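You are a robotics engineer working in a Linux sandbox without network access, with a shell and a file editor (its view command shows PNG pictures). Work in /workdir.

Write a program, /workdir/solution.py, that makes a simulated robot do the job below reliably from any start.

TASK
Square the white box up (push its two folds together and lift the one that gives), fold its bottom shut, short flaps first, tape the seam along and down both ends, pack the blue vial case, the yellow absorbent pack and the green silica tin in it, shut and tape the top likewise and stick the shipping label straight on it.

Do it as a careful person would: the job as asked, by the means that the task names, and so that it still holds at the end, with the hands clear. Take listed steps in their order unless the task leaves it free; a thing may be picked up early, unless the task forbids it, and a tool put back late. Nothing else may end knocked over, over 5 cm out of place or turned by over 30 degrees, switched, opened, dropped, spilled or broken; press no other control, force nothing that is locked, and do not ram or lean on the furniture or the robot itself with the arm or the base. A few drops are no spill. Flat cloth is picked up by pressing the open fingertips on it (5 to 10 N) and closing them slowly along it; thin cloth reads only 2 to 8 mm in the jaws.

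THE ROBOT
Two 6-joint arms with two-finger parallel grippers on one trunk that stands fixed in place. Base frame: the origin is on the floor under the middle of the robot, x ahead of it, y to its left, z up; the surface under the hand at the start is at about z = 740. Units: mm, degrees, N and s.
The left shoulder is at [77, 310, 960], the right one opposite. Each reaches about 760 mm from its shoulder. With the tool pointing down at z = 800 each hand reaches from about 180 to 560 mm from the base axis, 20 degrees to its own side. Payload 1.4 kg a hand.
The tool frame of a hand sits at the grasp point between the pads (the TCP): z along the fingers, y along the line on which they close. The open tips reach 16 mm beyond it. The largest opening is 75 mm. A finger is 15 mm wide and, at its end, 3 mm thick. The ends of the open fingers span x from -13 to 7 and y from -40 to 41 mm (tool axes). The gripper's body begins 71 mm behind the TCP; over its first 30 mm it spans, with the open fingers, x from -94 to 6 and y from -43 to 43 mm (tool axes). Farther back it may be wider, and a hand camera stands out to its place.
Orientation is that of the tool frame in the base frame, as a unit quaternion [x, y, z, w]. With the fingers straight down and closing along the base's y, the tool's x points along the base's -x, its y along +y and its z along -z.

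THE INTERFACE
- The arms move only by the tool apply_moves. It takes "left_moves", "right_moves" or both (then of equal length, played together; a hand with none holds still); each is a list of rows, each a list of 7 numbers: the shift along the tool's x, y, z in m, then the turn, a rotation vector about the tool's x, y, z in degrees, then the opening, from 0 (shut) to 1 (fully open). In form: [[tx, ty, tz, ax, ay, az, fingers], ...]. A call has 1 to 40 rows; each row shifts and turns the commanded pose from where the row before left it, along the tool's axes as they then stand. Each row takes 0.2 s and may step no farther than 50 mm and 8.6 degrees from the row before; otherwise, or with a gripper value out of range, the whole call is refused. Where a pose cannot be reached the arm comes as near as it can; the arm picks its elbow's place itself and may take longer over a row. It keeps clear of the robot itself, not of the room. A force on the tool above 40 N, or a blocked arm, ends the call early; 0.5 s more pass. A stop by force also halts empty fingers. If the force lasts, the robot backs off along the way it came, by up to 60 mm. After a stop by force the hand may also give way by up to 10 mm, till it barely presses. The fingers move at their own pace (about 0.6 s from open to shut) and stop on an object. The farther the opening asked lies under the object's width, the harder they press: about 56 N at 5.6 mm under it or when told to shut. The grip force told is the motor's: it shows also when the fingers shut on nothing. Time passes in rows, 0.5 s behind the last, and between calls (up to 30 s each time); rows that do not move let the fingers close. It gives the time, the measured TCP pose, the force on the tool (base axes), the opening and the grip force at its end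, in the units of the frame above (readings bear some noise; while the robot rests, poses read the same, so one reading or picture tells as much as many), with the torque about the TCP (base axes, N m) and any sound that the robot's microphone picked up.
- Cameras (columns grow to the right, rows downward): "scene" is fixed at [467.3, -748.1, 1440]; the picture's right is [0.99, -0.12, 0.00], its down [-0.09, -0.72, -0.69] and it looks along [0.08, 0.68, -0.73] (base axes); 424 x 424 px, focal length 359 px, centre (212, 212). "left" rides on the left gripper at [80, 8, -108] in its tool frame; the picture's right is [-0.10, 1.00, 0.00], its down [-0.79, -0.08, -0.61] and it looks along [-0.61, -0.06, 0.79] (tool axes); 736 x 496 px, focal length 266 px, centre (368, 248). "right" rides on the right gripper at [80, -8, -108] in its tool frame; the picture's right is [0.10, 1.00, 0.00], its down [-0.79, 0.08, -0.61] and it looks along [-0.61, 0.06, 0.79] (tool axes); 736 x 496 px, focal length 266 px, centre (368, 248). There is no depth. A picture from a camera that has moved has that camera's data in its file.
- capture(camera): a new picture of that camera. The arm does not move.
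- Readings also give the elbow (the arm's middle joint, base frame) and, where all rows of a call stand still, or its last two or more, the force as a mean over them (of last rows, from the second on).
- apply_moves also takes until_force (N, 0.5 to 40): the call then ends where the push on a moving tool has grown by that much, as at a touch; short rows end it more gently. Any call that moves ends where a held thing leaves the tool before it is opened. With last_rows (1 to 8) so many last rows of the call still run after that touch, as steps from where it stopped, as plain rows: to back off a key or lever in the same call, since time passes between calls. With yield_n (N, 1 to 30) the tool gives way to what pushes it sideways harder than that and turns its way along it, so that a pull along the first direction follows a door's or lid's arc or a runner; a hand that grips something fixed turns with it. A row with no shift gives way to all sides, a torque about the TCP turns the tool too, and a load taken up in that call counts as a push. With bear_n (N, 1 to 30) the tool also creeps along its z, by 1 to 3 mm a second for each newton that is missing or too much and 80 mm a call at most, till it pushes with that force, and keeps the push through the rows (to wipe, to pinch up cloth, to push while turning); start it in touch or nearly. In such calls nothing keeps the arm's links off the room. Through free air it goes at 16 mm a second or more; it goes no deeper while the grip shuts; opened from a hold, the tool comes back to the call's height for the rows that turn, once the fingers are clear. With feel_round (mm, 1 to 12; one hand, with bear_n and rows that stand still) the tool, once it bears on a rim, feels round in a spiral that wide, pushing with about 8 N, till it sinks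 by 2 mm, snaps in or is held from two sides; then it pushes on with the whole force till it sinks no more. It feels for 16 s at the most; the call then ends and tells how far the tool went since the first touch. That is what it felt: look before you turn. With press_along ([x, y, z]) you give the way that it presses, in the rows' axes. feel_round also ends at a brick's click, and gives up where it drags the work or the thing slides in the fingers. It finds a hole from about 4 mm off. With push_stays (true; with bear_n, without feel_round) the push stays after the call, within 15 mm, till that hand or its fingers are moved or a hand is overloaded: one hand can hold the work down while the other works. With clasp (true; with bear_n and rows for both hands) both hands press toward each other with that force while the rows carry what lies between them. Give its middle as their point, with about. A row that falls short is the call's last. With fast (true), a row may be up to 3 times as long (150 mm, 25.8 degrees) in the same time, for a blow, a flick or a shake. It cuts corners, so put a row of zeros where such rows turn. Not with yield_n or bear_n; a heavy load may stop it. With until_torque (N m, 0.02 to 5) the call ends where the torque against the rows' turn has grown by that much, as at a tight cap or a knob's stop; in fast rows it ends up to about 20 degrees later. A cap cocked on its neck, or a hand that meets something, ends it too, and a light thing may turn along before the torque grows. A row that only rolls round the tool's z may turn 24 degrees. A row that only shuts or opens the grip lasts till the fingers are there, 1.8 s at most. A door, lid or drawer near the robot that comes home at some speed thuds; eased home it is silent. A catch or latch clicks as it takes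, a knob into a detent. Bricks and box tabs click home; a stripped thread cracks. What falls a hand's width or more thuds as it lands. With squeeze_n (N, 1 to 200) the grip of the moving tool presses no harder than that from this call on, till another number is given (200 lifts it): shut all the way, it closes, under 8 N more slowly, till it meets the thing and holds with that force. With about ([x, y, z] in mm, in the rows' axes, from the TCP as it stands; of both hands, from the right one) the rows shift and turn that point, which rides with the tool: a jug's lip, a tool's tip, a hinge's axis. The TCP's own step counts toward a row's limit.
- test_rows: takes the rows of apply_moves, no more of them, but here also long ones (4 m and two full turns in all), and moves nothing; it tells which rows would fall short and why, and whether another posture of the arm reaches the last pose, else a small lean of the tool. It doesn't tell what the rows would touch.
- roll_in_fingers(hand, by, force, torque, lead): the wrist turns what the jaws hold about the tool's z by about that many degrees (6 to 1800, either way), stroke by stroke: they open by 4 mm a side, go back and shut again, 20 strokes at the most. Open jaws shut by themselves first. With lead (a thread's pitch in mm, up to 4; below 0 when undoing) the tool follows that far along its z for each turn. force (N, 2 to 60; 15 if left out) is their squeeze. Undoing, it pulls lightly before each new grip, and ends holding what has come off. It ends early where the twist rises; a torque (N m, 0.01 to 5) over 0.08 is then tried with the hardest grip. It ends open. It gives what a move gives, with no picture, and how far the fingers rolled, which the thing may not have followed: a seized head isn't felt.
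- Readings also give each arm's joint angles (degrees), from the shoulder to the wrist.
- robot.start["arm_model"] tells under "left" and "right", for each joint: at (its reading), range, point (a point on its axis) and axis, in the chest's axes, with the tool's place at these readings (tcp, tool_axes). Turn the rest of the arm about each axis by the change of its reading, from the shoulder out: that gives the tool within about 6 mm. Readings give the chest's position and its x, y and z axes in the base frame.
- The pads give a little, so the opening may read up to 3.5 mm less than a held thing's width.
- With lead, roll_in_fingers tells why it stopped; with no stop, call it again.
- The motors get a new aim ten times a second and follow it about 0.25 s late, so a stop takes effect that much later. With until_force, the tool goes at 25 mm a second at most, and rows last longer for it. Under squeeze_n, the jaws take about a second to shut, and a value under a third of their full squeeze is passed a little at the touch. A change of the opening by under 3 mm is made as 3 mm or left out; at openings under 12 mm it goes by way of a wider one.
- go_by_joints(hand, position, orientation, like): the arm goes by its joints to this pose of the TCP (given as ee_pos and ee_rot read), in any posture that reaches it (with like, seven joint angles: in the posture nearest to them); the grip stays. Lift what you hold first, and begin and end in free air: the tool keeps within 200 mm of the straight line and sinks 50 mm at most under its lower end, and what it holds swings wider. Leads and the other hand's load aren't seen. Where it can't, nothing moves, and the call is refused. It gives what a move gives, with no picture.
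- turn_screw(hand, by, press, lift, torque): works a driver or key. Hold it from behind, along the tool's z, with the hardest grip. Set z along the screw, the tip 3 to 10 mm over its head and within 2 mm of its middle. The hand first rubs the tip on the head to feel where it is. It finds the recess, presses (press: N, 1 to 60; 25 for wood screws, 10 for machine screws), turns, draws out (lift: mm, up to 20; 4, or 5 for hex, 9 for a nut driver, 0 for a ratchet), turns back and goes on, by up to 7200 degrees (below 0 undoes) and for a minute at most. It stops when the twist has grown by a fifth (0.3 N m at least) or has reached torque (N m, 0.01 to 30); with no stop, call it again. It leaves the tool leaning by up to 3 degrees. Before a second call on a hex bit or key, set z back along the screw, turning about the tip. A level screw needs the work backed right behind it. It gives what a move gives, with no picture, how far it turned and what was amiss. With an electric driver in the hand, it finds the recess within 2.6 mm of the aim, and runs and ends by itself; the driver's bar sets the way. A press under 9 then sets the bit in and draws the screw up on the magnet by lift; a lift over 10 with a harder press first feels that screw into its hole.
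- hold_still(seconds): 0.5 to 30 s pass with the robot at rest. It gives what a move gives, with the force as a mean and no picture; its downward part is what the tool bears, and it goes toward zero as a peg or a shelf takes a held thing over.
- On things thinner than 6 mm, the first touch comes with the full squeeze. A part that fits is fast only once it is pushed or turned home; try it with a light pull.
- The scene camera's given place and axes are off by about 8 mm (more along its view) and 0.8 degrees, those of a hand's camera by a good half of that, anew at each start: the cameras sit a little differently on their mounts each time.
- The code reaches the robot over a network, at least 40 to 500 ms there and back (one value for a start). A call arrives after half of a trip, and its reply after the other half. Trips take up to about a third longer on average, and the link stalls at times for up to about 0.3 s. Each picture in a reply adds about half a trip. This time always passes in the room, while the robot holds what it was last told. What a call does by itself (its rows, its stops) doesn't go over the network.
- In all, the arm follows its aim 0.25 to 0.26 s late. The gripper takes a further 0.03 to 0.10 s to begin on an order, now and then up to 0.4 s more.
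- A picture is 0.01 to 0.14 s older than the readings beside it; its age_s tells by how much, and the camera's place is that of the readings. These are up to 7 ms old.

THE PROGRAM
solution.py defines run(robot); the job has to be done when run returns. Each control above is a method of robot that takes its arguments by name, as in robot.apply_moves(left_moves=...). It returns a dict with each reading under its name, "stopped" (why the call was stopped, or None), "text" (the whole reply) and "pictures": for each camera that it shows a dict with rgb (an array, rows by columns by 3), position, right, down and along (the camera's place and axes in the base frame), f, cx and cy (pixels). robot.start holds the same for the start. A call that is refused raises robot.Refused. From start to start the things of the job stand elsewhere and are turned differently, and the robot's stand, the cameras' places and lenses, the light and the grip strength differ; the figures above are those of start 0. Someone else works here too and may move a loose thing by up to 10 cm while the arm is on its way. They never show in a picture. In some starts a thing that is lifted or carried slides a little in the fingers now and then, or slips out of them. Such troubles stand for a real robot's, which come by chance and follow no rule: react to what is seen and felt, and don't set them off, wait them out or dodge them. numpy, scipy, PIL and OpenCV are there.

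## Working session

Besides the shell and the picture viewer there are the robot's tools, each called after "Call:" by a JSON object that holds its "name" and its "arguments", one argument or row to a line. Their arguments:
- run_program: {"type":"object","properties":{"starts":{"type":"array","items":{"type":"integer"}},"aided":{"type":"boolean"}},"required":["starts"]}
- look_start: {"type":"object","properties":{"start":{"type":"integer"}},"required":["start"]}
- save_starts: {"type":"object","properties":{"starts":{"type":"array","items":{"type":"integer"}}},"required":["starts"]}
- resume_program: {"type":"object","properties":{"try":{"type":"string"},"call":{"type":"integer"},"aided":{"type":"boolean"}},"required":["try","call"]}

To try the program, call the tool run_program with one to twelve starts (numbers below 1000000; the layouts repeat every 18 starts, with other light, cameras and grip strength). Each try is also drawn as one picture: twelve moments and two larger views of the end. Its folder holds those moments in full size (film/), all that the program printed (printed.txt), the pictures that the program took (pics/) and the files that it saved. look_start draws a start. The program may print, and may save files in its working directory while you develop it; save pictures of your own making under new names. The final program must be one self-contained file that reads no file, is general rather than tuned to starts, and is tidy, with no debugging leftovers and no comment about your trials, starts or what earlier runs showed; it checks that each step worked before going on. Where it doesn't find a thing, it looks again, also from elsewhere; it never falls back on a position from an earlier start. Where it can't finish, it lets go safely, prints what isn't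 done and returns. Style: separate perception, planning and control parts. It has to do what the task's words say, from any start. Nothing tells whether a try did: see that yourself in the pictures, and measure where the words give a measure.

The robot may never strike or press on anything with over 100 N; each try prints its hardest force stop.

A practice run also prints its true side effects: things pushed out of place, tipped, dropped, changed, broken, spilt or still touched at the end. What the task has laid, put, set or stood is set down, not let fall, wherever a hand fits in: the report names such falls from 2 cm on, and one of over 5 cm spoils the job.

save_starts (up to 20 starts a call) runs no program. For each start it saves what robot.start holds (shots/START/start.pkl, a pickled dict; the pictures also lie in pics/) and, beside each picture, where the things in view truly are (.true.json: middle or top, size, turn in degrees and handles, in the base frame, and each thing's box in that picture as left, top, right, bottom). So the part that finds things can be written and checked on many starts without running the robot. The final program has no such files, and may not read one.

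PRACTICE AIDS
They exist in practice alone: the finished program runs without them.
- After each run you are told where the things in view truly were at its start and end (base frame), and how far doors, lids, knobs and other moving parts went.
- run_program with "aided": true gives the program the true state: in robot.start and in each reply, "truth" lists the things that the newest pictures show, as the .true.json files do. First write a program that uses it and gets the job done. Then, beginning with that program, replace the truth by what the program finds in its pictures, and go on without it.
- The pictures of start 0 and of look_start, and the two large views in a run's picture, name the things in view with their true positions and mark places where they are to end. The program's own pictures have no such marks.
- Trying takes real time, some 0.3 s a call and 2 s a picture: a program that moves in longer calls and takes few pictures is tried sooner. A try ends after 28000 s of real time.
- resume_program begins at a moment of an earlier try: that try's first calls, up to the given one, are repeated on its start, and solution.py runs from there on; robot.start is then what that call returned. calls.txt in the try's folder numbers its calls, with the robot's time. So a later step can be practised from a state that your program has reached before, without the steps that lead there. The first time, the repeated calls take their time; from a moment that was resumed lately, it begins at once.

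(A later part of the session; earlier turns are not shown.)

```bash
cd /workdir && cat src/d_perception.py
```

```text
# ======================================================================================
# Perception
# ======================================================================================

CAMERAS = (*HANDS, "scene")

# Hue, its half range, and the least and greatest saturation, after white balance.
TINTS = {"table": (31, 13, 0.17, 0.44), "orange": (27, 9, 0.48, 1), "yellow": (46, 9, 0.42, 1),
         "red": (2, 14, 0.36, 1), "green": (138, 25, 0.25, 1), "blue": (225, 20, 0.36, 1),
         "taped card": (29, 12, 0.27, 1)}
TONE_SCALE = 10000


def smeared(image, blur):
    """A blurred copy, no finer than it need be."""
    step = 1 + blur // 2
    return cv2.GaussianBlur(image, (0, 0), blur)[::step, ::step].astype(np.float16)


class View:
    """A picture, with the frame of its camera (right, down, along) and the robot's place in it."""

    def __init__(self, name, picture, camera, robot, white, nearest=110):
        self.name, self.picture, self.rgb = name, picture, picture["rgb"]
        self.camera, self.white, self.nearest = camera, white, nearest
        self.focal, self.centre = picture["f"], vec(picture["cx"], picture["cy"]) - 0.5
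        self.free = np.ones(self.rgb.shape[:2], np.uint8)
        for contour in self._contours(robot.centres, robot.radii + 6) if robot else ():
            cv2.fillConvexPoly(self.free, contour.astype(np.int32), 0)
        self.free = cv2.erode(self.free, np.ones((5, 5), np.uint8), borderValue=0)
        self._likenesses, self._edge_fields = {}, {}

    def _contours(self, centres, radii):
        """The outlines in the picture of those balls that lie wholly before the camera and are no part of it."""
        ahead = (self.project(centres)[1] > radii + 6) & (np.linalg.norm(centres - self.camera.p, axis=1) > radii + 35)
        sight, radii = centres[ahead] - self.camera.p, radii[ahead, None]
        across = unit(np.cross(sight, self.camera.R[:, 0]))
        spread = radii / np.sqrt(1 - (radii / np.linalg.norm(sight, axis=1, keepdims=True)) ** 2)
        rims = [centres[ahead] + spread * (across * cos(angle) + np.cross(unit(sight), across) * sin(angle))
                for angle in range(0, 360, 15)]
        return self.project(np.stack(rims, axis=1))[0]

    def project(self, points, camera=None):
        local = (camera or self.camera).inverse @ points
        return local[..., :2] / np.maximum(local[..., 2:], 1) * self.focal + self.centre, local[..., 2]

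    def rays(self, pixels):
        """Directions in the camera's own axes."""
        pixels = np.atleast_2d(pixels)
        return unit(np.column_stack([(pixels - self.centre) / self.focal, np.ones(len(pixels))]))

    def read(self, image, pixels):
        """The values at some pixels of a map of the picture, which may be a whole number of times smaller."""
        limit, step = vec(image.shape[1] - 1, image.shape[0] - 1), round(len(self.rgb) / len(image))
        index = np.clip(pixels / step + 0.5, 0, limit).astype(int)
        return image[index[..., 1], index[..., 0]]

    def unhidden(self, points, blocks):
        """Which points no block hides."""
        shown = np.ones(len(points), bool)
        reach = 1 - 3.0 / np.linalg.norm(points - self.camera.p, axis=1)
        for frame, half in blocks:
            start = frame.inverse @ self.camera.p
            step = frame.inverse @ points - start + 1e-9
            half = np.maximum(half - 1.0, 0.01)
            a, b = (-half - start) / step, (half - start) / step
            enter, leave = np.minimum(a, b).max(1), np.maximum(a, b).min(1)
            shown &= ~((enter < leave) & (enter < reach) & (leave > 0))
        return shown

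    def shows(self, points, blocks=()):
        pixels, depth = self.project(points)
        return (depth > self.nearest) & (self.read(self.free, pixels) > 0) & self.unhidden(points, blocks)

    @cached_property
    def _colour_bits(self):
        smooth = cv2.GaussianBlur((self.rgb / self.white).astype(np.float32), (0, 0), 0.8)
        hue, saturation, value = cv2.split(cv2.cvtColor(smooth, cv2.COLOR_RGB2HSV))
        value /= np.percentile(value, 97)
        masks = {"white": (saturation < 0.15) & (value > 0.68), "dark": value < 0.38, "pale": value > 0.58,
                 "grey": (saturation < 0.17) & (value > 0.2)}
        for colour, (middle, span, low, high) in TINTS.items():
            apart = np.abs(hue - middle)
            masks[colour] = ((np.minimum(apart, 360 - apart) < span) & (value > 0.1)
                             & (saturation > low) & (saturation <= high))
        return {colour: np.packbits(mask & (self.free > 0), axis=1) for colour, mask in masks.items()}

    def coloured(self, colour):
        """1 where the picture has a colour, else 0."""
        return np.unpackbits(self._colour_bits[colour], axis=1, count=self.free.shape[1])

    @cached_property
    def tones(self):
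        """The picture on a scale on which steps in the shade count nearly as much as lit ones."""
        tones = cv2.GaussianBlur(np.log(self.rgb.astype(np.float32) + 40), (0, 0), 0.7)
        return (tones * TONE_SCALE).astype(np.uint16)

    def likeness(self, colour, blur):
        """1 on this colour, -1 on bare table, 0 where the picture tells nothing."""
        maps = self._likenesses
        if (colour, blur) not in maps:
            if len(maps) == 8:
                del maps[next(iter(maps))]
            maps[colour, blur] = smeared(self.coloured(colour).astype(np.float32) - self.coloured("table"), blur)
        return maps[colour, blur]

    def edge_field(self, blur):
        """The edges of the picture, smeared out, as vectors at twice their direction."""
        if blur not in self._edge_fields:
            dx, dy = (cv2.Sobel(self.tones, cv2.CV_32F, *order) / (8 * TONE_SCALE) for order in ((1, 0), (0, 1)))
            field = np.dstack([(dy * dy - dx * dx).mean(2), -2 * (dx * dy).mean(2)])
            power = np.linalg.norm(field, axis=2)
            strongest = cv2.dilate(power, np.ones((5, 5), np.uint8))
            field *= (self.free / (strongest + 0.02 ** 2))[..., None] * np.hypot(1, 1.1 * blur)
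            self._edge_fields[blur] = smeared(field, blur)
        return self._edge_fields[blur]

    def crossings(self, points, tangents, reach):
        """Looks across each edge of a model for the edge in the picture.

        Gives where it is, the direction across it, and whether one was found.
        """
        pixels = self.project(points)[0]
        along = unit(self.project(points + tangents)[0] - pixels + 1e-9)
        across = along[:, ::-1] * (1, -1)
        steps = np.arange(-reach - 1, reach + 1.01, 0.5)
        profile = 0
        for beside in (-1.5, 0, 1.5):
            where = (pixels + along * beside)[:, None] + across[:, None] * steps[:, None]
            profile += cv2.remap(self.tones, where.astype(np.float32), None, cv2.INTER_LINEAR,
                                 borderMode=cv2.BORDER_REPLICATE) / (3 * TONE_SCALE)
        slope = np.sqrt(((profile[:, 2:] - profile[:, :-2]) ** 2).mean(2))
        before, here, after = slope[:, :-2], slope[:, 1:-1], slope[:, 2:]
        worth = np.where((here >= before) & (here > after) & (here > 0.014),
                         np.sqrt(here) * np.exp(-(steps[2:-2] / reach) ** 2), 0)
        best = np.arange(len(points)), worth.argmax(1)
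        fraction = (after - before)[best] / (2 * (2 * here - before - after)[best] + 1e-9)
        offset = steps[2:-2][best[1]] + 0.5 * np.clip(fraction, -1, 1)
        return pixels + across * offset[:, None], across, worth[best] > 0

    @cached_property
    def features(self):
        sift = cv2.SIFT_create(1200, contrastThreshold=0.02)
        points, words = sift.detectAndCompute(cv2.cvtColor(self.rgb, cv2.COLOR_RGB2GRAY), self.free)
        if words is None:
            return np.zeros((0, 3)), np.zeros((0, 128))
        return self.rays(np.array([p.pt for p in points]) - 0.25), np.sqrt(words / words.sum(1, keepdims=True))


# --- fitting models to views ----------------------------------------------------------

def edge_match(view, points, tangents, blur):
    """How well the picture has an edge, running the same way, at each point."""
    pixels = view.project(points)[0]
    x, y = np.moveaxis(unit(view.project(points + tangents)[0] - pixels + 1e-9), -1, 0)
    field = view.read(view.edge_field(blur), pixels)
    return np.minimum(field[..., 0] * (x * x - y * y) + field[..., 1] * 2 * x * y, 1)


def skin_match(view, points, colours, blur):
    """How well the picture has the right colour at each point."""
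    pixels, match = view.project(points)[0], np.zeros(points.shape[:-1])
    for colour in set(colours):
        match[..., colours == colour] = view.read(view.likeness(colour, blur), pixels[..., colours == colour, :])
    return match


def agreement(model, views, blocks=(), blur=1):
    """A score by which to choose among models of the same thing."""
    blocks, total = [*model.blocks, *blocks], 0.0
    for view in views:
        edges, skin = view.shows(model.edges, blocks), view.shows(model.skin, blocks)
        total += (edge_match(view, model.edges[edges], model.tangents[edges], blur) - 0.2).sum()
        total += np.minimum(skin_match(view, model.skin[skin], model.colours[skin], blur), 0.2).sum()
    return total


def nudged(frame, values):
    return frame @ Frame((values[0], values[1], 0), rot_z(values[2]))


def search(form, guess, reach, turn, views, blocks=()):
    """The frame, shifted and turned in its own plane from a guess, in which a form suits the views best."""
    random, placed = np.random.default_rng(0), form.at(guess)
    blocks = [*placed.blocks, *blocks]
    seen = [(view, *(random.permutation(np.flatnonzero(view.unhidden(points, blocks)))[:most]
                     for points, most in ((placed.edges, 120), (placed.skin, 60)))) for view in views]

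    def score(trials, blur):
        turns, total = np.array([rot_z(-angle) for angle in trials[:, 2]]) @ guess.R.T, np.zeros(len(trials))
        places = (guess @ (trials * vec(1, 1, 0)))[:, None]
        for view, edges, skin in seen:
            total += edge_match(view, places + form.edges[edges] @ turns, form.tangents[edges] @ turns, blur).sum(1)
            total += skin_match(view, places + form.skin[skin] @ turns, form.colours[skin], blur).sum(1)
        return total

    limits = vec(reach, reach, turn)
    width = limits / 4
    trials = np.vstack([ZERO, random.uniform(-1, 1, (200 + 8 * int(reach + turn), 3)) * limits])
    for blur in (7, 4, 4, 2, 1):
        best = trials[np.argsort(-score(trials, blur))[:10]]
        trials = np.vstack([best, np.repeat(best, 16, 0) + random.normal(0, 1, (160, 3)) * width])
        width = width / 2
    return nudged(guess, best[0])


def edge_pairs(model, view, blocks, reach):
    """The edge points that the view shows and has an edge for, with that edge, and how many it shows."""
    shown = np.flatnonzero(view.shows(model.edges, [*model.blocks, *blocks]))
    if not len(shown):
        return shown, np.zeros((0, 2)), np.zeros((0, 2)), 0
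    pixels, across, found = view.crossings(model.edges[shown], model.tangents[shown], reach)
    return shown[found], pixels[found], across[found], len(shown)


def refine(build, spreads, views, blocks=()):
    """Fits the numbers that build a model, all nought at first, to the edges in the views."""
    values = np.zeros(len(spreads))
    for reach in (6, 4, 3):
        model = build(values)
        pairs = [(view, *edge_pairs(model, view, blocks, reach)[:3]) for view in views]
        slopes = np.dstack([build(values + step * 0.1).edges - model.edges for step in np.eye(len(values))]) * 10

        def misfit(change):
            edges = model.edges + slopes @ change
            return np.concatenate([((view.project(edges[index])[0] - pixels) * across).sum(1)
                                   for view, index, pixels, across in pairs])

        values = values + robust_step(misfit, values, spreads, reach / 2.5)
    return values


def robust_step(misfit, values, spreads, scale):
    """The change of the values that makes the misfits small, giving large ones little weight."""
    count, base = len(values), misfit(0 * values)
    slopes = np.column_stack([misfit(step * 0.01) - base for step in np.eye(count)]) * 100
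    prior, change = 1 / np.asarray(spreads, float) ** 2, np.zeros(count)
    for _ in range(6):
        weights = 0.15 / (1 + ((base + slopes @ change) / scale) ** 2) ** 2
        change = -np.linalg.solve(slopes.T * weights @ slopes + np.diag(prior),
                                  slopes.T @ (weights * base) + prior * values)
    return change


# The shares of a model's edges that must be found in the views to accept it, and to look no further.
LIKELY, SURE = 0.56, 0.78


def support(model, views, blocks=()):
    """The share of a model's edges that the views bear out, and how many they show.

    The share is none if its colours are amiss. Grey does not count, as it takes on the table's tint in the shade,
    and white counts little against a colour, as it may be glare.
    """
    blocks, misses, shown, likeness, wanted = [*model.blocks, *blocks], [], 0, 0.0, 0.0
    for view in views:
        index, pixels, across, count = edge_pairs(model, view, blocks, 4)
        misses += list(np.abs(((view.project(model.edges[index])[0] - pixels) * across).sum(1)))
        shown += count
        skin = view.shows(model.skin, blocks) & (model.colours != "grey")
        likeness += skin_match(view, model.skin[skin], model.colours[skin], 1).sum()
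        wanted += np.where(view.read(view.coloured("white"), view.project(model.skin[skin])[0]), 0.08, 0.3).sum()
    found = np.clip((4.0 - np.array(misses)) / 2.8, 0, 1).sum()
    return found / max(shown, 25) * (likeness >= wanted), shown


def share_coloured(points, colour, views, blocks):
    """The share of the points, as often as they are seen, that have a colour; None if hardly any is seen."""
    seen = np.concatenate([view.read(view.coloured(colour), view.project(points[view.shows(points, blocks)])[0])
                           for view in views])
    return seen.mean() if len(seen) > len(points) / 3 else None


def locate(form, guess, reach, turn, views, blocks=()):
    found = search(form, guess, reach, turn, views, blocks) if reach else guess
    if reach > 40 or turn > 30:
        found = search(form, found, 20, 15, views, blocks)
    return nudged(found, refine(lambda values: form.at(nudged(found, values)), (8, 8, 8), views, blocks))


def fit_thing(guess, reach, turn, views, blocks):
    if guess.name == BOX:
        return fit_carton(guess, reach, turn, views, blocks)
    return guess.at(locate(guess.form, guess.place, reach, 1 if guess.is_round else turn, views, blocks))


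def fit_carton(guess, reach, turn, views, blocks):
    """The box near a guess, with the lean of its walls and the angles of the flaps that are in doubt."""
    loose = not guess.bottom_shut and guess.flaps != SHUT
    cartons = [replace(guess, lean=guess.lean + lean) for lean in (-24, -12, 0, 12, 24)
< truncated lines 293-334 >
...umn_stack([2 * x, 2 * y, 1 + 0 * x]), x * x + y * y, rcond=None)[0]
    return np.linalg.norm(eye.p + (vec(a, b, 0) - eye.p) * HUB_RADIUS / np.sqrt(a * a + b * b + c))


# --- calibration ----------------------------------------------------------------------

# How far an arm's joint readings and its camera's place and turn may be off, and how much
# further the camera may stray in any one posture.
ARM_SPREADS = vec(0.7, 0.6, 0.6, 1.5, 2, 2.5, 0.8, 0.8, 1.5, 0.3, 0.3, 0.3)
STRAY_SPREADS = vec(1.2, 1.2, 1.2, 0.18, 0.18, 0.18)


def adjusted(frame, values):
    return frame @ Frame(values[:3], rot(values[3:]))


def align_camera(views, model, spreads, blocks=()):
    """The true frame of the camera that took these views, from a model whose place is known."""
    given = views[0].camera

    def score(values):
        for view in views:
            view.camera = adjusted(given, values)
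        return sum(edge_match(view, model.edges, model.tangents, 2).sum() for view in views)

    values = max(np.random.default_rng(0).normal(0, 1.3, (600, 6)) * spreads, key=score)
    for reach in (6, 4, 3, 3):
        score(values)
        pairs = [(view, *edge_pairs(model, view, blocks, reach)[:3]) for view in views]

        def misfit(change):
            camera = adjusted(given, values + change)
            return 2 * np.concatenate([((view.project(model.edges[index], camera)[0] - pixels) * across).sum(1)
                                       for view, index, pixels, across in pairs])

        values = values + robust_step(misfit, values, spreads, reach)
    score(values)
    return views[0].camera


def mount_from_fingers(hand, views):
    """Where a hand's camera sits, from the open fingers, which alone stay put in its pictures."""
    blend = np.percentile([view.rgb for view in views], 70, axis=0).astype(np.uint8)
    view = View(hand, {**views[0].picture, "rgb": blend}, camera_mount(hand), None, views[0].white, 25)
    return align_camera([view], fingers_model(), vec(3, 3, 5.5, 0.3, 0.3, 0.3))


def matched_rays(views):
    """Pairs of rays from two views to the same feature, with the numbers of the views."""
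    numbers, rays = [], []
    for (i, a), (j, b) in combinations(enumerate(view.features for view in views), 2):
        if min(len(a[0]), len(b[0])) > 2:
            distance = 2 - 2 * a[1] @ b[1].T
            nearest, rows = np.argpartition(distance, 1, axis=1), np.arange(len(distance))
            clear = distance[rows, nearest[:, 0]] < 0.6 * distance[rows, nearest[:, 1]]
            clear &= distance.argmin(0)[nearest[:, 0]] == rows
            numbers += [(i, j)] * clear.sum()
            rays.append(np.stack([a[0][clear], b[0][nearest[clear, 0]]], axis=1))
    every = len(numbers) // 3000 + 1
    return np.array(numbers)[::every], np.concatenate(rays)[::every]


class Calibration:
    """Finds the errors of the joint readings from the hands' views of the same features and things."""

    def __init__(self, views, readings, mounts):
        self.views, self.readings, self.mounts = views, readings, mounts
        self.numbers, self.rays = matched_rays(views)
        self.errors = np.zeros(24 + 6 * len(views))
        self.spreads = np.concatenate([ARM_SPREADS, ARM_SPREADS, np.tile(STRAY_SPREADS, len(views))])

    def result(self, hand, errors=None):
        """The offsets of the arm's joints and the mount of its camera."""
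        own = (self.errors if errors is None else errors)[12 * HANDS.index(hand):][:12]
        return own[:6], adjusted(self.mounts[hand], own[6:])

    def _cameras(self, errors):
        arms = {hand: self.result(hand, errors) for hand in HANDS}
        return [adjusted(tool_at(view.name, q + arms[view.name][0]) @ arms[view.name][1], stray)
                for view, q, stray in zip(self.views, self.readings, errors[24:].reshape(-1, 6))]

    def _ray_misfit(self, cameras):
        places, turns = np.array([c.p for c in cameras]), np.array([c.R for c in cameras])
        a, b = np.einsum("nkij,nkj->kni", turns[self.numbers], self.rays)
        base = unit(places[self.numbers[:, 0]] - places[self.numbers[:, 1]])
        size = np.sqrt((np.cross(a, base) ** 2 + np.cross(b, base) ** 2).sum(1))
        return (np.cross(a, b) * base).sum(1) / size * self.views[0].focal

    def _correct(self, change):
        self.errors = self.errors + change
        for view, camera in zip(self.views, self._cameras(self.errors)):
            view.camera = camera

    def fit_features(self):
        for scale in (30, 14, 6, 3):
            self._correct(robust_step(lambda change: self._ray_misfit(self._cameras(self.errors + change)) * 4 / scale,
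                                      self.errors, self.spreads, 4))

    def fit_things(self, things):
        """Adds the edges of things of known size, which fix the height; gives the things anew."""
        shifts, count = np.zeros(3 * len(things)), len(self.errors)

        def placed(values):
            return [thing.at(nudged(thing.place, v)) for thing, v in zip(things, values.reshape(-1, 3))]

        def model(values):
            return joined(*(thing.model for thing in placed(values)))

        for reach in (9, 6, 4, 3, 3):
            pairs = [edge_pairs(model(shifts), view, TRUNK, reach)[:3] for view in self.views]

            def misfit(change):
                cameras, edges = self._cameras(self.errors + change[:count]), model(shifts + change[count:]).edges
                return np.concatenate([3 * self._ray_misfit(cameras)] + [
                    1.5 * ((view.project(edges[index], camera)[0] - pixels) * across).sum(1)
                    for view, camera, (index, pixels, across) in zip(self.views, cameras, pairs)])

            change = robust_step(misfit, np.concatenate([self.errors, shifts]),
                                 np.concatenate([self.spreads, np.full(len(shifts), 20)]), reach)
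            self._correct(change[:count])
            shifts = shifts + change[count:]
        return placed(shifts)


def white_of(views):
    """The colour that a camera gives to the box, the brightest thing in the middle of the table."""
    grid = np.array(list(product(range(330, 640, 6), range(-300, 300, 6), [TABLE])))
    tints = []
    for view in views:
        shades = view.read(view.rgb, view.project(grid[view.shows(grid)])[0]).astype(float)
        if len(shades) > 300:
            bright = np.median(shades[shades[:, 2] >= np.percentile(shades[:, 2], 85)], axis=0)
            tints.append(bright / bright.mean())
    return np.median(tints, axis=0) if tints else np.ones(3)


# --- finding things on the table ------------------------------------------------------

GRID_X, GRID_Y = np.arange(220, 900, 5), np.arange(-760, 800, 5)
GRID = np.array(list(product(GRID_X, GRID_Y, [TABLE]))).reshape(len(GRID_X), len(GRID_Y), 3)
# By which colours, at what height and over what width a thing is first made out, and how far
# from there and from straight it is then sought.
CLUES = {FLAT: (["white"], 9, 250, 50, 45), CASE: (["blue"], 15, 60, 30, 90), PACK: (["yellow"], 12, 60, 30, 90),
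         TIN: (["green"], 15, 40, 30, 90), GUN: (["orange", "red"], 30, 110, 30, 180),
         FEEDER: (["dark"], 0, 100, 60, 45), LEAFLET: (["grey"], 0, 250, 130, 20),
         BOX: (["grey"], 0, 160, 70, 45)}


def colour_map(views, colours, height, blocks):
    """For each spot of the grid, the share of the views showing it in which it has one of these colours."""
    points = GRID.reshape(-1, 3) + UP * height
    votes, seen = np.zeros(len(points)), np.zeros(len(points))
    for view in views:
        shown, pixels = view.shows(points, blocks), view.project(points)[0]
        votes += shown * sum(view.read(view.coloured(colour), pixels) for colour in colours)
        seen += shown
    return (votes / (seen + 0.3)).reshape(GRID.shape[:2])


def telling(views, thing):
    """The views that fix a thing's place. For a low thing, one along the table does not."""
    return [view for view in views if thing.name not in LOOSE or unit(view.camera.p - thing.place.p)[2] > sin(24)]


class Bench:
    """What is known of the table and of the things on it."""

    def __init__(self):
        self.things = {}
        self.near, self.right, self.left = GRID_X[0], GRID_Y[0], GRID_Y[-1]

    @property
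    def table(self):
        return block((self.near + 400, (self.left + self.right) / 2, TABLE - 50), (800, self.left - self.right, 100))

    @property
    def floor(self):
        """The floor round the table, over which nothing is to be carried."""
        return [block((x, y, 0), (2000, 2000, 100))
                for x, y in ((self.near - 1000, 0), (500, self.right - 1000), (500, self.left + 1000))]

    @property
    def fixtures(self):
        """The trunk, and the wall that may stand at the table's left edge."""
        return [*TRUNK, block((self.near + 200, self.left + 90, TABLE + 400), (1400, 200, 1000))]

    def blocks(self, *without):
        """Everything that stands on the table or about it."""
        things = [thing for name, thing in self.things.items() if name not in without]
        return self.fixtures + [b for thing in things for b in thing.model.blocks]

    def put(self, thing):
        self.things[thing.name] = thing

    def inset(self, points):
        """How far points lie inside the table's edges."""
        x, y = points[..., 0], points[..., 1]
        return np.minimum(x - self.near, np.minimum(y - self.right, self.left - y))

    def measure_table(self, views):
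        bare = colour_map(views, ["table"], 0, TRUNK) > 0.45
        rows, columns = np.flatnonzero(bare.sum(1) > 30), np.flatnonzero(bare.sum(0) > 12)
        if not len(rows) or not len(columns):
            raise Trouble("the table is not to be seen")
        self.near, self.right, self.left = GRID_X[rows[0]], GRID_Y[columns[0]], GRID_Y[columns[-1]]

    def spot(self, name, views):
        """Where on the table the thing's colours show best, if anywhere."""
        colours, height, width = CLUES[name][:3]
        within = self.inset(GRID) > 25 * (name in (FEEDER, LEAFLET, BOX))
        if name in (FLAT, BOX, LEAFLET):
            within &= (GRID[..., 0] > 700) if name == LEAFLET else (GRID[..., 0] < 640)
        hiding = self.things[BOX].model.blocks if BOX in self.things and name in LOOSE else []
        share = cv2.GaussianBlur(colour_map(views, colours, height, TRUNK + hiding) * within, (0, 0), width / 15)
        return GRID.reshape(-1, 3)[share.argmax()] if share.max() > 0.2 else None

    def find(self, name, views, others=()):
        """Looks for a thing as it is expected, then anywhere, also in the other states given.

        Tells whether it was found.
        """
        blocks, known = self.blocks(name), self.things.get(name)

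        def guesses():
            if known:
                yield [(known, 0, 0), *((thing, 20, 8) for thing in (known, *others))]
                yield [(thing, 105, 25) for thing in (known, *others)]
            spot = self.spot(name, views)
            if spot is not None:
                place = level(750 if name == LEAFLET else spot[0], spot[1], known.place.yaw if known else 0)
                states = (*(known or thing_at(name, place, lost=True)).ways_up, *others)
                yield [(thing.at(place), *CLUES[name][3:]) for thing in states]

        best, most = None, 0
        for group in guesses():
            for guess, reach, turn in group:
                if not telling(views, guess):
                    continue
                thing = fit_thing(guess, reach, turn, telling(views, guess), blocks)
                share, shown = support(thing.model, telling(views, thing), blocks)
                evidence = (share - 0.45) * shown / len(thing.model.edges)
                if share > LIKELY and evidence > 1.1 * most:
                    best, most, sure = thing, evidence, share > SURE
            if best and sure:
                break
        if best:
            self.put(best)
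        return bool(best)

    def review(self, views, *without):
        """Finds anew the things that the views show to have left their places."""
        for name, thing in list(self.things.items()):
            if name not in without and name in LOOSE:
                share, shown = support(thing.model, telling(views, thing), self.blocks(name))
                if shown > 25 and share < LIKELY:
                    self.find(name, views)


class Eyes:
    """Takes pictures and knows where the cameras truly are."""

    def __init__(self, robot, arms):
        self.robot, self.arms = robot, arms
        self.mounts = {hand: camera_mount(hand) for hand in HANDS}
        self.white = {name: np.ones(3) for name in CAMERAS}
        self.scene = None

    def look(self, *names, hiding=HANDS):
        """Views from the cameras named, or from all, without the parts in which the hiding arms show."""
        robot = balls(*(arm_shape(hand, self.arms.joints(hand), self.arms.width(hand) / FULL_OPENING)
                        for hand in hiding))
        views = []
        for name in names or CAMERAS:
            picture = self.robot.capture(camera=name)["pictures"][name]
            if name in HANDS:
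                camera = self.arms.tool(name) @ self.mounts[name]
            else:
                camera = self.scene or Frame(picture["position"], axes(picture["along"], picture["right"]))
            views.append(View(name, picture, camera, robot, self.white[name]))
        return views

    def calibrate(self, views, readings, bench):
        """From the survey's views and the joint readings that go with those of the hands."""
        of = {name: [view for view in views if view.name == name] for name in CAMERAS}
        self.white = {name: white_of(of[name]) for name in CAMERAS}
        for view in views:
            view.white = self.white[view.name]
        close = [view for view in views if view.name in HANDS]
        fit = Calibration(close, readings, {hand: mount_from_fingers(hand, of[hand]) for hand in HANDS})
        fit.fit_features()
        spots = {name: bench.spot(name, close) for name in (FLAT, *ITEM_SIZE)}
        rough = [fit_thing(thing_at(name, level(*spot[:2], 0)), *CLUES[name][3:], close[::3], TRUNK)
                 for name, spot in spots.items() if spot is not None]
        if not rough:
            raise Trouble("neither the box nor what goes in it is to be seen")
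        for thing in fit.fit_things(rough):
            bench.put(thing)
        self.mounts = {hand: fit.result(hand)[1] for hand in HANDS}
        self.arms.recalibrate({hand: fit.result(hand)[0] for hand in HANDS})
        bench.measure_table(close)
        for name in (*LOOSE, LEAFLET, FLAT):
            if not bench.find(name, close):
                bench.things.pop(name, None)
        known = joined(*(thing.model for thing in bench.things.values()))
        self.scene = align_camera(of["scene"], known, vec(6, 6, 10, 0.7, 0.7, 0.7), TRUNK)
```

```bash
cd /workdir && sed -n 288,338p src/d_perception.py; cat src/g_job.py | sed -n 1,330p
```

```text
def fit_carton(guess, reach, turn, views, blocks):
    """The box near a guess, with the lean of its walls and the angles of the flaps that are in doubt."""
    loose = not guess.bottom_shut and guess.flaps != SHUT
    cartons = [replace(guess, lean=guess.lean + lean) for lean in (-24, -12, 0, 12, 24)
               if not lean or loose and guess.tip == 90]
    if guess.in_doubt and reach:
        cartons.append(guess.folded(0, *guess.in_doubt))
    found = max((c.at(locate(c.form, c.place, reach, turn, views, blocks)) for c in cartons),
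                key=lambda c: agreement(c.model, views, blocks))
    for flap in guess.in_doubt:
        found = max((found.folded(angle, flap) for angle in range(-11, 96, 4)),
                    key=lambda c: agreement(edges_of(c.model), views, blocks, 2)
                    - 0.05 * abs(c.flaps[flap] - guess.flaps[flap]))

    def build(values):
        return replace(found, place=nudged(found.place, values), lean=found.lean + values[3] * loose,
                       flaps=tuple(found.flaps + values[4:] * np.isin(range(4), guess.in_doubt)), in_doubt=())

    return build(refine(lambda values: build(values).model, (6, 6, 4, 4, 4, 4, 4, 4), views, blocks))


def crept(carton, views, blocks):
    """A box that is being held shut, where the views show that it has crept to along its length."""
    seen = fit_carton(replace(carton, flaps=SHUT, in_doubt=()), 0, 0, views, blocks)
    along = (carton.place.inverse @ seen.place.p)[0] * (support(seen.model, views, blocks)[0] > LIKELY)
    return carton.at(carton.place @ Frame((along, 0, 0)))


def fit_across(model, direction, views, blocks):
    """How far in a direction a model has to be shifted to suit the views, if it does so anywhere near."""
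    shifted = {shift: model.at(Frame(direction * shift)) for shift in range(-22, 23)}
    best = max(shifted, key=lambda shift: agreement(shifted[shift], views, blocks, 2))
    return best if support(shifted[best], views, blocks)[0] > LIKELY else None


def slide_in_jaws(hub, view):
    """How far the red hub of the tape gun is seen to lie from the frame in which it is expected."""
    patches = cv2.findContours(view.coloured("red"), cv2.RETR_EXTERNAL, cv2.CHAIN_APPROX_NONE)[0]
    if not patches:
        return np.inf
    rim, eye = cv2.convexHull(max(patches, key=cv2.contourArea))[:, 0], hub.inverse @ view.camera
    rays = view.rays(rim[rim[:, 1] > 6]) @ eye.R.T
    if len(rays) < 8:
        return np.inf
    x, y, _ = (eye.p - rays * eye.p[2] / rays[:, 2:]).T
    a, b, c = np.linalg.lstsq(np.column_stack([2 * x, 2 * y, 1 + 0 * x]), x * x + y * y, rcond=None)[0]
    return np.linalg.norm(eye.p + (vec(a, b, 0) - eye.p) * HUB_RADIUS / np.sqrt(a * a + b * b + c))


# --- calibration ----------------------------------------------------------------------


# ======================================================================================
# The job
# ======================================================================================

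# Postures of the left arm from which its camera sees the table; the right arm mirrors them.
SURVEY = ((-29, -42, 145, 18, 24, -59), (-53, -42, 149, 23, -53, 20), (-25, 15, 95, 50, 0, -25),
          (14, 10, 95, 58, 0, 0), (16, 10, 104, 29, 63, 99), (-55, -15, 111, 70, -19, 95),
          (30, 30, 103, 62, 60, -81), (-10, -25, 125, 45, 10, 0))
LOOKOUTS = (SURVEY[7], SURVEY[0], SURVEY[1], SURVEY[3], (25, -48, 135, 60, -4, -102), (63, -35, 140, 62, 37, -94))
UNKNOWN_TABLE = [block((900, 0, 790), (1280, 2000, 100)), block((900, 0, 900), (520, 2000, 400))]


class Worker:
    """Looks, makes room, and picks things up and puts them down."""

    def __init__(self, robot):
        self.arms = Arms(robot)
        self.eyes = Eyes(robot, self.arms)
        self.bench = Bench()
        self.things = self.bench.things
        self.homes = {}
        self.movable = set(ITEM_SIZE)

    @property
    def free_hands(self):
        return [hand for hand in HANDS if not self.arms.load[hand]]

    def named(self, names):
        return [self.things[name] for name in names]

    def travel(self, **goals):
        self.arms.travel([*self.bench.blocks(), self.bench.table, *self.bench.floor], **goals)

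    def planner(self, *things):
        return Planner(self.bench, self.arms.offsets, *things)

    def survey(self):
        self.arms.anchor(*HANDS)
        views, readings = [], []
        for posture in SURVEY:
            self.arms.travel(TRUNK + UNKNOWN_TABLE, **postured(posture, HANDS))
            views += self.eyes.look(*(CAMERAS if posture in LOOKOUTS[::2] else HANDS))
            readings += [self.arms.readings(hand) for hand in HANDS]
        self.eyes.calibrate(views, readings, self.bench)
        for name in (FLAT, *LOOSE):
            if name not in self.things:
                self.see(name)

    def lookouts(self):
        """Gives the views from where the hands are, and then those from one place after another."""
        yield self.eyes.look()
        for posture in LOOKOUTS:
            self.travel(**postured(posture, self.free_hands))
            yield self.eyes.look()

    def glance(self, name, views, *states):
        """Looks for a thing in some views, and tells whether it was found."""
        self.bench.review(views, name)
        return self.bench.find(name, views, states)

    def seek(self, name, *states):
        return any(self.glance(name, views, *states) for views in accumulate(self.lookouts()))

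    def see(self, name, *states):
        if not self.seek(name, *states):
            if name in ITEM_SIZE:
                self.things.pop(name, None)
            raise Trouble(f"the {name} is not to be seen")
        return self.things[name]

    def moved_in(self, look):
        """The names of the things that a look shows to have left their places."""
        before = dict(self.things)
        look()
        return [name for name, thing in self.things.items() if has_moved(before[name], thing)]

    def check_unmoved(self, look):
        moved = self.moved_in(look)
        if moved:
            raise Trouble(f"the {moved[0]} has been moved")

    def taped_share(self, points):
        """The share of some points on the box at which tape is seen."""
        for views in self.lookouts():
            share = share_coloured(points, "taped card", views, self.bench.blocks())
            if share is not None:
                return share
        raise Trouble("the work is not to be seen")

    def make_room(self, recipe, name, *also):
        """Moves what has to be moved for a recipe, and gives it with all its values settled."""
        content_with = BEARABLE if self.things[name].is_limp else AMPLE
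        for _ in range(7):
            plan = self.planner(*self.named((name, *also))).plan(recipe, self.movable, content_with)
            if plan.in_the_way:
                self.set_aside(plan.in_the_way[0], plan.script.sweep)
            elif plan.place:
                with suppress(NoRoom):
                    self.shift(name, plan.place)
                content_with = max(content_with, BEARABLE - 1)
            else:
                return recipe.given(**plan.values)
            recipe = recipe.like(plan.values)
        raise NoRoom(f"no room can be made to work on the {name}")

    def prepare(self, recipe, *names):
        """Takes the hands to the first pose of a recipe, and gives it settled for the things as seen from there."""
        for _ in range(4):
            settled = self.make_room(recipe, *names)
            self.travel(**settled(*self.named(names))["ready"][0].aims)
            self.arms.anchor(*HANDS)
            if not self.moved_in(partial(self.see, names[-1])):
                self.travel(**settled(*self.named(names))["ready"][0].aims)
                return settled
        raise Trouble("things do not stay where they are")

    def script(self, recipe, *names):
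        return self.prepare(recipe, *names)(*self.named(names))

    def shift(self, name, goal):
        thing = self.things[name]
        recipe = carrying if thing.is_limp else dragging if name == FLAT or thing.lean > 30 else shifting
        script = self.script(recipe.given(goal=goal), name)
        self.arms.follow(script["take"], 5, squeeze=25)
        self.arms.follow(script["shift"], 7, 2)
        self.bench.put(self.things[name].at(goal))
        self.arms.follow(script["leave"])
        self.see(name)

    def pick_up(self, name, hand, script):
        thing = self.things[name]
        self.arms.follow(script["near"], 10)
        self.check_unmoved(lambda: self.glance(name, self.eyes.look(hand, "scene")))
        self.arms.follow(script["take"], 10)
        self.arms.grip(thing.holding.squeeze, **{hand: 0.0})
        if not self.grips(hand, thing):
            raise Trouble(f"the {name} is not in the fingers")
        self.homes.setdefault(name, thing.place)
        self.arms.load[hand] = Load(thing, script.grasp)
        del self.things[name]
        self.arms.follow(script["lift"], 10)
        self.check_hold(hand)

    def grips(self, hand, thing):
        return abs(self.arms.width(hand) - thing.holding.width) < 7

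    def check_hold(self, hand):
        thing = self.arms.load[hand].thing
        if not self.grips(hand, thing):
            raise Trouble(f"the {thing.name} has slipped from the fingers")

    def put_down(self, hand, place):
        """Sets what a hand carries down from just above a place, and lets go of it."""
        thing, grasp = self.arms.load[hand]
        self.arms.move(5, **{hand: place @ grasp})
        self.arms.load[hand] = None
        self.bench.put(thing.at(place))
        self.arms.grip(**{hand: thing.holding.opening})
        self.arms.move(12, **{hand: (place @ grasp).backed(75)})

    def move_thing(self, name, hand, script):
        self.pick_up(name, hand, script)
        self.arms.follow(script["carry"], 20, 5)
        self.check_unmoved(lambda: self.bench.review(self.eyes.look(hand, "scene")))
        self.put_down(hand, script.result.place)
        self.see(name)

    def set_aside(self, name, sweep):
        """Moves an item out of the way of a sweep, or at least to where it can be gripped."""
        item, hand = self.things[name], nearer_hand(self.things[name])
        self.movable.discard(name)
        try:
            spot = self.planner(item).free_spot(hand, sweep)
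            self.move_thing(name, hand, self.script(setting_aside.given(hand=hand, spot=spot), name))
        except NoRoom:
            script = self.script(drawing_in.given(hand=nearer_hand(self.things[name])), name)
            self.bench.put(script.result)
            self.arms.follow(script["draw"], 5)
            self.see(name)
        finally:
            self.movable.add(name)

    def put_back(self, hand):
        """Sets what a hand carries down where it was taken from."""
        thing, grasp = self.arms.load[hand]
        self.arms.move(**{hand: self.arms.aim[hand]})
        self.travel(**{**REST, hand: (thing.place @ grasp).raised(60)})
        self.check_hold(hand)
        self.put_down(hand, thing.place)

    def let_go(self):
        """Frees both hands after a mishap and takes them to rest."""
        self.arms.relax(*HANDS)
        for hand in HANDS:
            if self.arms.load[hand] and not self.grips(hand, self.arms.load[hand].thing):
                self.arms.load[hand] = None
        for hand in self.free_hands:
            with suppress(Trouble):
                self.arms.withdraw(hand)
        for hand in HANDS:
            if self.arms.load[hand] and self.arms.load[hand].thing.name != LABEL:
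                self.put_back(hand)
        self.travel(**REST)


def postured(posture, hands):
    return {hand: Aim(tool_at(hand, mirrored(hand, posture)), 1.0) for hand in hands}


def has_moved(before, after, by=16, turned_by=8):
    distance, angle = before.place.apart(after.place)
    return distance > by or before.on_side != after.on_side or not before.is_round and angle > turned_by


def nearer_hand(thing):
    return "left" if thing.place.p[1] > 0 else "right"


ATTEMPTS = 7


class Job(Worker):
    """The steps of the task. Each can be taken up again from the state in which a mishap has left it."""

    def __init__(self, robot):
        super().__init__(robot)
        self.packed = {}

    def steps(self):
        return [("find the things", self.survey),
                ("square the box up", self.square_up),
                ("stand the box on end", self.stand_up),
                ("fold the bottom's short flaps in", self.fold_short),
                ("shut and tape the bottom", self.shut_and_tape),
                ("turn the box over", self.turn_over),
                *((f"pack the {name}", partial(self.pack, name)) for name in STOWAGE),
                ("fold the top's short flaps in", self.fold_short),
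                ("shut and tape the top", self.shut_and_tape),
                ("put the tape gun back", self.return_gun),
                ("stick the label on", self.stick_label)]

    def persist(self, step):
        for attempt in range(ATTEMPTS):
            try:
                if attempt and self.things:
                    self.recover()
                return step()
            except Trouble as trouble:
                print(f"A try failed, as {trouble}.")
        raise Trouble(f"{ATTEMPTS} tries in a row failed")

    def recover(self):
        """Frees the hands and finds out how the box stands and where things that were lost now are."""
        self.let_go()
        if FLAT in self.things and not self.seek(FLAT):
            self.bench.put(Carton(BOX, self.things.pop(FLAT).place @ lying(30), tip=90.0, lean=60.0))
        if BOX in self.things and self.see(BOX, *self.box.upsets).lean > 80:
            self.bench.put(flattened(self.things.pop(BOX)))
        if GUN not in self.things:
            self.see(GUN)
        for name in set(ITEM_SIZE) - set(self.things) - set(self.packed):
            if self.seek(name) and BOX in self.things:
                if self.box.surrounds(self.things[name]):
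                    self.packed[name] = self.things.pop(name)

    @property
    def box(self):
        return self.things[BOX]

    def change_box(self, **changes):
        self.bench.put(replace(self.box, **changes))

    def tip_of(self, hand):
        return self.arms.tool(hand) @ self.arms.aim[hand].at

    def span(self):
        return self.tip_of("left") - self.tip_of("right")

    def lift_fold(self):
        """Brings the fold of the flat box half way up, and gives the script by which that goes on.

        The finger seeks its height: too high it slips over the fold, and too low the folds come no closer.
        """
        recipe = self.prepare(opening.given(height=UPPER_LAYER), FLAT)
        flat, height, highest = self.things[FLAT], UPPER_LAYER + 2, np.inf
        self.arms.follow(recipe(flat)["sound"], 4)
        table = self.tip_of("right")[2]
        for _ in range(8):
            script = recipe(flat, height=height)
            self.arms.follow(script["take"], 4)
            too_low_by, span = UPPER_LAYER - (self.tip_of("right")[2] - table), self.span()
            if self.arms.pushing("right") @ unit(span) < 5:
                self.arms.move(8, left=script["take"][0].aims["left"], right=script["ready"][0].aims["right"])
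                height, highest = height - 3, height - 1.5
                continue
            if too_low_by < 1 or height > highest - 2:
                self.arms.follow(script["lift"], 5)
                closer = np.linalg.norm(span) - np.linalg.norm(self.span())
                if closer > 35:
                    raise Trouble("the fold has slipped off the finger")
                if closer > 9:
                    self.things.pop(FLAT)
                    return script
                self.arms.follow(script["lift"][-2:2:-1] + script["take"][-1:], 5)
                highest += 1
            self.arms.follow(script["take"][-2::-1], 5)
            height = min(height + max(too_low_by, 1.2), highest - 1)
        raise Trouble("the fold does not give")

    def square_up(self):
        if FLAT in self.things:
            script = self.lift_fold()
        elif self.box.lean > 30:
            script = self.script(reopening, BOX)
            self.arms.follow(script["sound"][:1] + script["take"] + script.get("lift", []), 4)
        else:
            return
        self.bench.put(script.result)
        self.arms.follow(script["raise"] + script["clear"], 5)
        self.travel(left=script["above"][0].aims["left"])
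        self.arms.follow(script["press"], 6)
        if self.arms.miss("left")[2] < -11:
            raise Trouble("the top of the box has not come up")
        self.arms.follow(script["draw"], 6)
        self.travel(**REST)
        if self.see(BOX, *self.box.upsets[2:]).lean > 30:
            raise Trouble("the box has sprung back too far")
```

```bash
cd /workdir && cat src/g_job.py | sed -n 330,620p
```

```text
    def stand_up(self):
        self.square_up()
        if self.box.tip == 0:
            return
        recipe = self.prepare(standing_up, BOX)
        script = recipe(self.box, sole=12)
        self.arms.follow(script["take"], 8)
        self.arms.grip(25, left=0.0, right=0.0)
        self.arms.follow(script["turn"], 8, 2.5)
        self.arms.follow(script["rest"], 3)
        hanging = self.arms.borne()
        for sole in np.arange(8, -6, -1.5):
            script = recipe(self.box, sole=sole)
            self.arms.follow(script["rest"], 3)
            if self.arms.borne() - hanging > 7:
                break
        self.arms.grip(3, left=0.0, right=0.0)
        self.arms.follow(script["swing"], 3)
        before = self.box
        self.bench.put(script.result)
        self.arms.grip(left=0.5, right=0.5)
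        self.arms.follow(script["leave"], 10)
        if self.see(BOX, before).tip != 0:
            raise Trouble("the box has not stood up")

    def lay_down(self):
        script, before = self.script(laying_down, BOX), self.box
        self.arms.follow(script["take"], 4)
        self.arms.follow(script["turn"], 6)
        self.bench.put(script.result)
        self.arms.follow(script["leave"], 4)
        if self.see(BOX, before).tip != 90:
            raise Trouble("the box has not lain down")

    def turn_over(self):
        if not self.box.bottom_shut:
            self.change_box(tip=180.0, lean=0.0, flaps=UPRIGHT, bottom_shut=True)
        if self.box.tip == 180:
            self.lay_down()
        self.stand_up()

    def bend(self, recipe, hand, flap):
        script = self.script(recipe.given(hand=hand, flap=flap), BOX)
        self.bench.put(script.result)
        self.arms.follow(script["take"], 10)
        self.arms.follow(script["bend"], 6, 4, squeeze=25)
        self.arms.follow(script["leave"], 12)

    def least_folded(self, flaps):
        """The smallest angle by which some flaps are seen to be folded in, once the hands are out of the way."""
        self.change_box(in_doubt=flaps)
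        self.travel(**REST)
        self.see(BOX)
        return min(self.box.flaps[flap] for flap in flaps)

    def push_flaps(self, recipe):
        script = self.script(recipe, BOX)
        self.change_box(in_doubt=script.result.in_doubt)
        self.arms.follow(script["fold"], 6, 4)
        self.bench.put(script.result)
        self.arms.follow(script["leave"], 10, 4)
        return self.least_folded(script.result.in_doubt)

    def bend_short(self):
        for hand, flap in zip(HANDS, SHORT_FLAPS):
            if self.box.flaps[flap] < 10:
                self.bend(bending_short, hand, flap)
        return self.least_folded(SHORT_FLAPS)

    def fold_short(self):
        """The long flaps on which the box has stood may lean in and catch the short ones; they are then splayed."""
        self.make_room(folding_short, BOX)
        if self.bend_short() < 7 and self.box.bottom_shut:
            for flap in LONG_FLAPS:
                self.bend(splaying, "left", flap)
            if self.bend_short() < 7:
                raise Trouble("a short flap is caught behind a long one")
        if self.push_flaps(folding_short) < 70:
            raise Trouble("a short flap has sprung back too far")
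        self.bench.put(self.box.folded(90, *SHORT_FLAPS))

    def fold_long(self):
        for flap in LONG_FLAPS:
            if self.box.flaps[flap] < 20:
                self.bend(bending_long, "left", flap)
        if self.push_flaps(folding_long) < 36:
            raise Trouble("a long flap has sprung back too far")

    def shut_and_tape(self):
        if GUN not in self.homes:
            self.park_gun()
        if self.box.flaps != SHUT:
            self.make_room(taping.given(grasp=WORKING_GRASP), BOX, GUN)
            if min(self.box.flaps[2:]) < 36:
                self.fold_long()
                self.make_room(taping.given(grasp=WORKING_GRASP), BOX, GUN)
            self.pick_up(GUN, "right", self.script_for_gun(taking_gun))
            self.check_gun()
            self.tape()
            self.put_back("right")
            self.see(GUN)
        box = self.see(BOX).frame
        if self.taped_share(box @ SEAM) < 0.8 or self.taped_share(box @ TAIL) < 0.5:
            self.bench.put(self.box.expected(65, *LONG_FLAPS))
            raise Trouble("the tape does not cover the seam")

    def park_gun(self):
        """Where the gun cannot be gripped, it is first slid nearer."""
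        for _ in range(4):
            try:
                return self.move_thing(GUN, "right", self.script(parking_gun, GUN))
            except NoRoom:
                self.haul_gun()
        raise NoRoom("there is no room to grip the tape gun")

    def haul_gun(self):
        script = self.script(hauling_gun, GUN)
        self.homes.setdefault(GUN, self.things[GUN].place)
        self.arms.follow(script["take"], 5)
        self.arms.grip(30, right=0.0)
        if self.arms.width("right") < 15:
            raise Trouble("the fingers have missed the boss of the tape gun")
        self.arms.follow(script["haul"], 5)
        self.bench.put(script.result)
        self.arms.follow(script["leave"], 8)
        self.see(GUN)

    def script_for_gun(self, recipe, *beside):
        try:
            return self.script(recipe, *beside, GUN)
        except NoRoom:
            self.park_gun()
            return self.script(recipe, *beside, GUN)

    def check_gun(self):
        hub = self.arms.tool("right") @ self.arms.load["right"].grasp.inverse @ Frame(HUB)
        if self.arms.width("right") > HOLDING[GUN].width + 2 or slide_in_jaws(hub, *self.eyes.look("right")) > 8:
            raise Trouble("the tape gun has slid in the fingers")

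    def check_box(self, views):
        before = self.box
        if not self.bench.find(BOX, views) or has_moved(before, self.box):
            raise Trouble("the box has been moved")

    def true_grasp(self):
        """The grasp of the gun, corrected across the seam by how the left hand's camera sees its tape."""
        grasp = self.arms.load["right"].grasp
        view = self.eyes.look("left", hiding=["left"])
        self.check_box(view + self.eyes.look("scene"))
        held = self.arms.aim["right"].tool @ grasp.inverse
        off = fit_across(LOOSE_TAPE.at(held), held.R[:, 2], view, self.box.model.blocks)
        if off is None:
            raise Trouble("the tape is not to be seen in the gun")
        return grasp.shifted(-off * UP)

    def tape(self):
        gun, grasp = self.arms.load["right"]
        plan = self.planner(self.box, gun).plan(taping.given(grasp=grasp).here())
        self.travel(**plan.script["ready"][0].aims)
        self.check_gun()
        recipe = taping.given(grasp=self.true_grasp()).like(plan.values).here()
        recipe = recipe.given(**self.planner(self.box, gun).plan(recipe).values)
        self.change_box(in_doubt=LONG_FLAPS)
        self.start_tape(partial(recipe, self.box, gun))
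        self.finish_tape(partial(recipe, crept(self.box, self.eyes.look("scene"), self.bench.blocks(BOX)), gun))
        self.change_box(flaps=SHUT, in_doubt=())

    def start_tape(self, script_of):
        """Runs the tape up the first end wall and far enough along the seam to hold the flaps, and changes the hold."""
        script = script_of()
        self.arms.follow(script["ready"], 8)
        self.arms.follow(script["hold"], 4)
        self.arms.follow(script["wall"] + script["corner"], 4)
        if "rip" not in self.arms.heard:
            raise Trouble("the tape has not taken hold on the end wall")
        self.arms.follow(script["start"], 4)
        for clearance in (24, 38, None):
            if self.arms.lag("right") < 45:
                break
            if not clearance:
                raise Trouble("the roller is caught on the edge of the box")
            self.arms.follow(script_of(clearance=clearance)["corner"] + script["start"], 4)
        self.arms.follow(script["let go"], 8)
        swap = script["swap"][0]
        self.arms.travel(self.bench.blocks(BOX) + swap.worked.blocks, left=swap.aims["left"])
        self.arms.follow(script["brace"], 8)

    def finish_tape(self, script_of):
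        """Runs the tape along the rest of the seam and down the second end wall, and cuts it off."""
        script = script_of()
        self.arms.follow(script["finish"] + script["down"], 4)
        for clearance in (24, 38):
            if self.arms.lag("right") > 35:
                script = script_of(clearance=clearance)
                self.arms.follow(script["down"], 4)
        self.arms.follow(script["cut"], 4)
        self.arms.follow(script["leave"], 8)

    def return_gun(self):
        home = self.things[GUN].at(self.homes[GUN])
        if has_moved(home, self.things[GUN]):
            self.move_thing(GUN, "right", self.script_for_gun(returning_gun.given(home=home.place), BOX))
        if has_moved(home, self.things[GUN], 30, 15):
            raise Trouble("the tape gun is not back in its place")

    def prepare_packing(self, name):
        """An item that cannot be gripped in a way that suits the box is first laid elsewhere."""
        base = self.packed[CASE].size[2] if name == TIN else 0
        for _ in range(3):
            try:
                return self.prepare(packing.given(hand=nearer_hand(self.things[name]), base=base), BOX, name)
            except NoRoom:
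                self.set_aside(name, bulk(self.box.model))
        raise NoRoom(f"there is no room to pack the {name}")

    def carry_in(self, name):
        recipe = self.prepare_packing(name)
        item, hand = self.things[name], recipe.values["hand"]
        script = recipe(self.box, item)
        self.pick_up(name, hand, script)
        self.travel(**{hand: script["above"][0].aims[hand]._replace(grip=0.0)})
        self.check_hold(hand)
        self.check_box(self.eyes.look())
        script = recipe(self.box, item)
        way_in = [pose.aims[hand]._replace(grip=0.0) for pose in script["above"] + script["lower"]]
        self.arms.move(10, **{hand: way_in[:-1]})
        self.arms.move(5, **{hand: way_in[-1]})
        self.arms.load[hand], self.packed[name] = None, item
        self.arms.grip(**{hand: script["leave"][0].aims[hand].grip})
        self.arms.follow(script["leave"], 12)

    def pack(self, name):
        if name in self.things:
            self.carry_in(name)
        view = self.eyes.look(self.prepare(peering, BOX).values["hand"])
        if (share_coloured(self.box.frame @ INSIDE, MODELS[name].colours[0], view, ()) or 0) < 0.005:
            self.packed.pop(name, None)
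            raise Trouble(f"the {name} is not to be seen in the box")
        self.packed.setdefault(name, Item(name, self.box.place))

    def peel_label(self):
        recipe = self.make_room(peeling, FEEDER)
        self.make_room(labelling.given(grasp=recipe(self.things[FEEDER]).grasp), BOX)
        script = self.script(peeling.like(recipe.values).given(flipped=recipe.values["flipped"]), FEEDER)
        feeder = self.things[FEEDER].place
        self.arms.follow(script["take"], 5)
        self.arms.grip(left=0.0)
        if self.arms.width("left") > 1.5:
            raise Trouble("the fingers have caught the feeder's edge")
        self.arms.follow(script["peel"], 5)
        if (share_coloured(feeder @ LABEL_BED, "pale", self.eyes.look("left"), ()) or 0) > 0.35:
            raise Trouble("the label has not come off the feeder")
        self.bench.put(Thing(BARE_FEEDER, self.things.pop(FEEDER).place))
        self.arms.load["left"] = Load(Thing(LABEL, feeder), script.grasp)

    def lay_label(self):
        script = self.script(labelling.given(grasp=self.arms.load["left"].grasp).here(), BOX)
        self.arms.load["left"] = None
        self.arms.follow(script["lay"], 4)
        self.arms.follow(script["press"], 6)
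        self.arms.follow(script["let go"], 4)
        self.travel(**script["away"][0].aims)
        self.arms.follow(script["dab"], 14)
        self.travel(**REST)

    def stick_label(self):
        if FEEDER in self.things:
            self.peel_label()
        if self.arms.load["left"]:
            self.lay_label()
        box = self.see(BOX).frame
        if all(self.taped_share(box @ (UNDER_LABEL * vec(1, half, 1))) > 0.15 for half in (-1, 1)):
            raise Trouble("the label is not where it should be on the box")


def run(robot):
    job = Job(robot)
    steps = job.steps()
    try:
        while steps:
            job.persist(steps[0][1])
            steps.pop(0)
    except Exception as failure:
        print(f"Giving up, as {failure}. Not done: " + "; ".join(what for what, _ in steps) + ".")
        for tidy in (job.let_go, job.return_gun) if job.homes.get(GUN) else (job.let_go,):
            with suppress(Exception):
                tidy()
    else:
        print("The box is packed, taped and labelled.")
```

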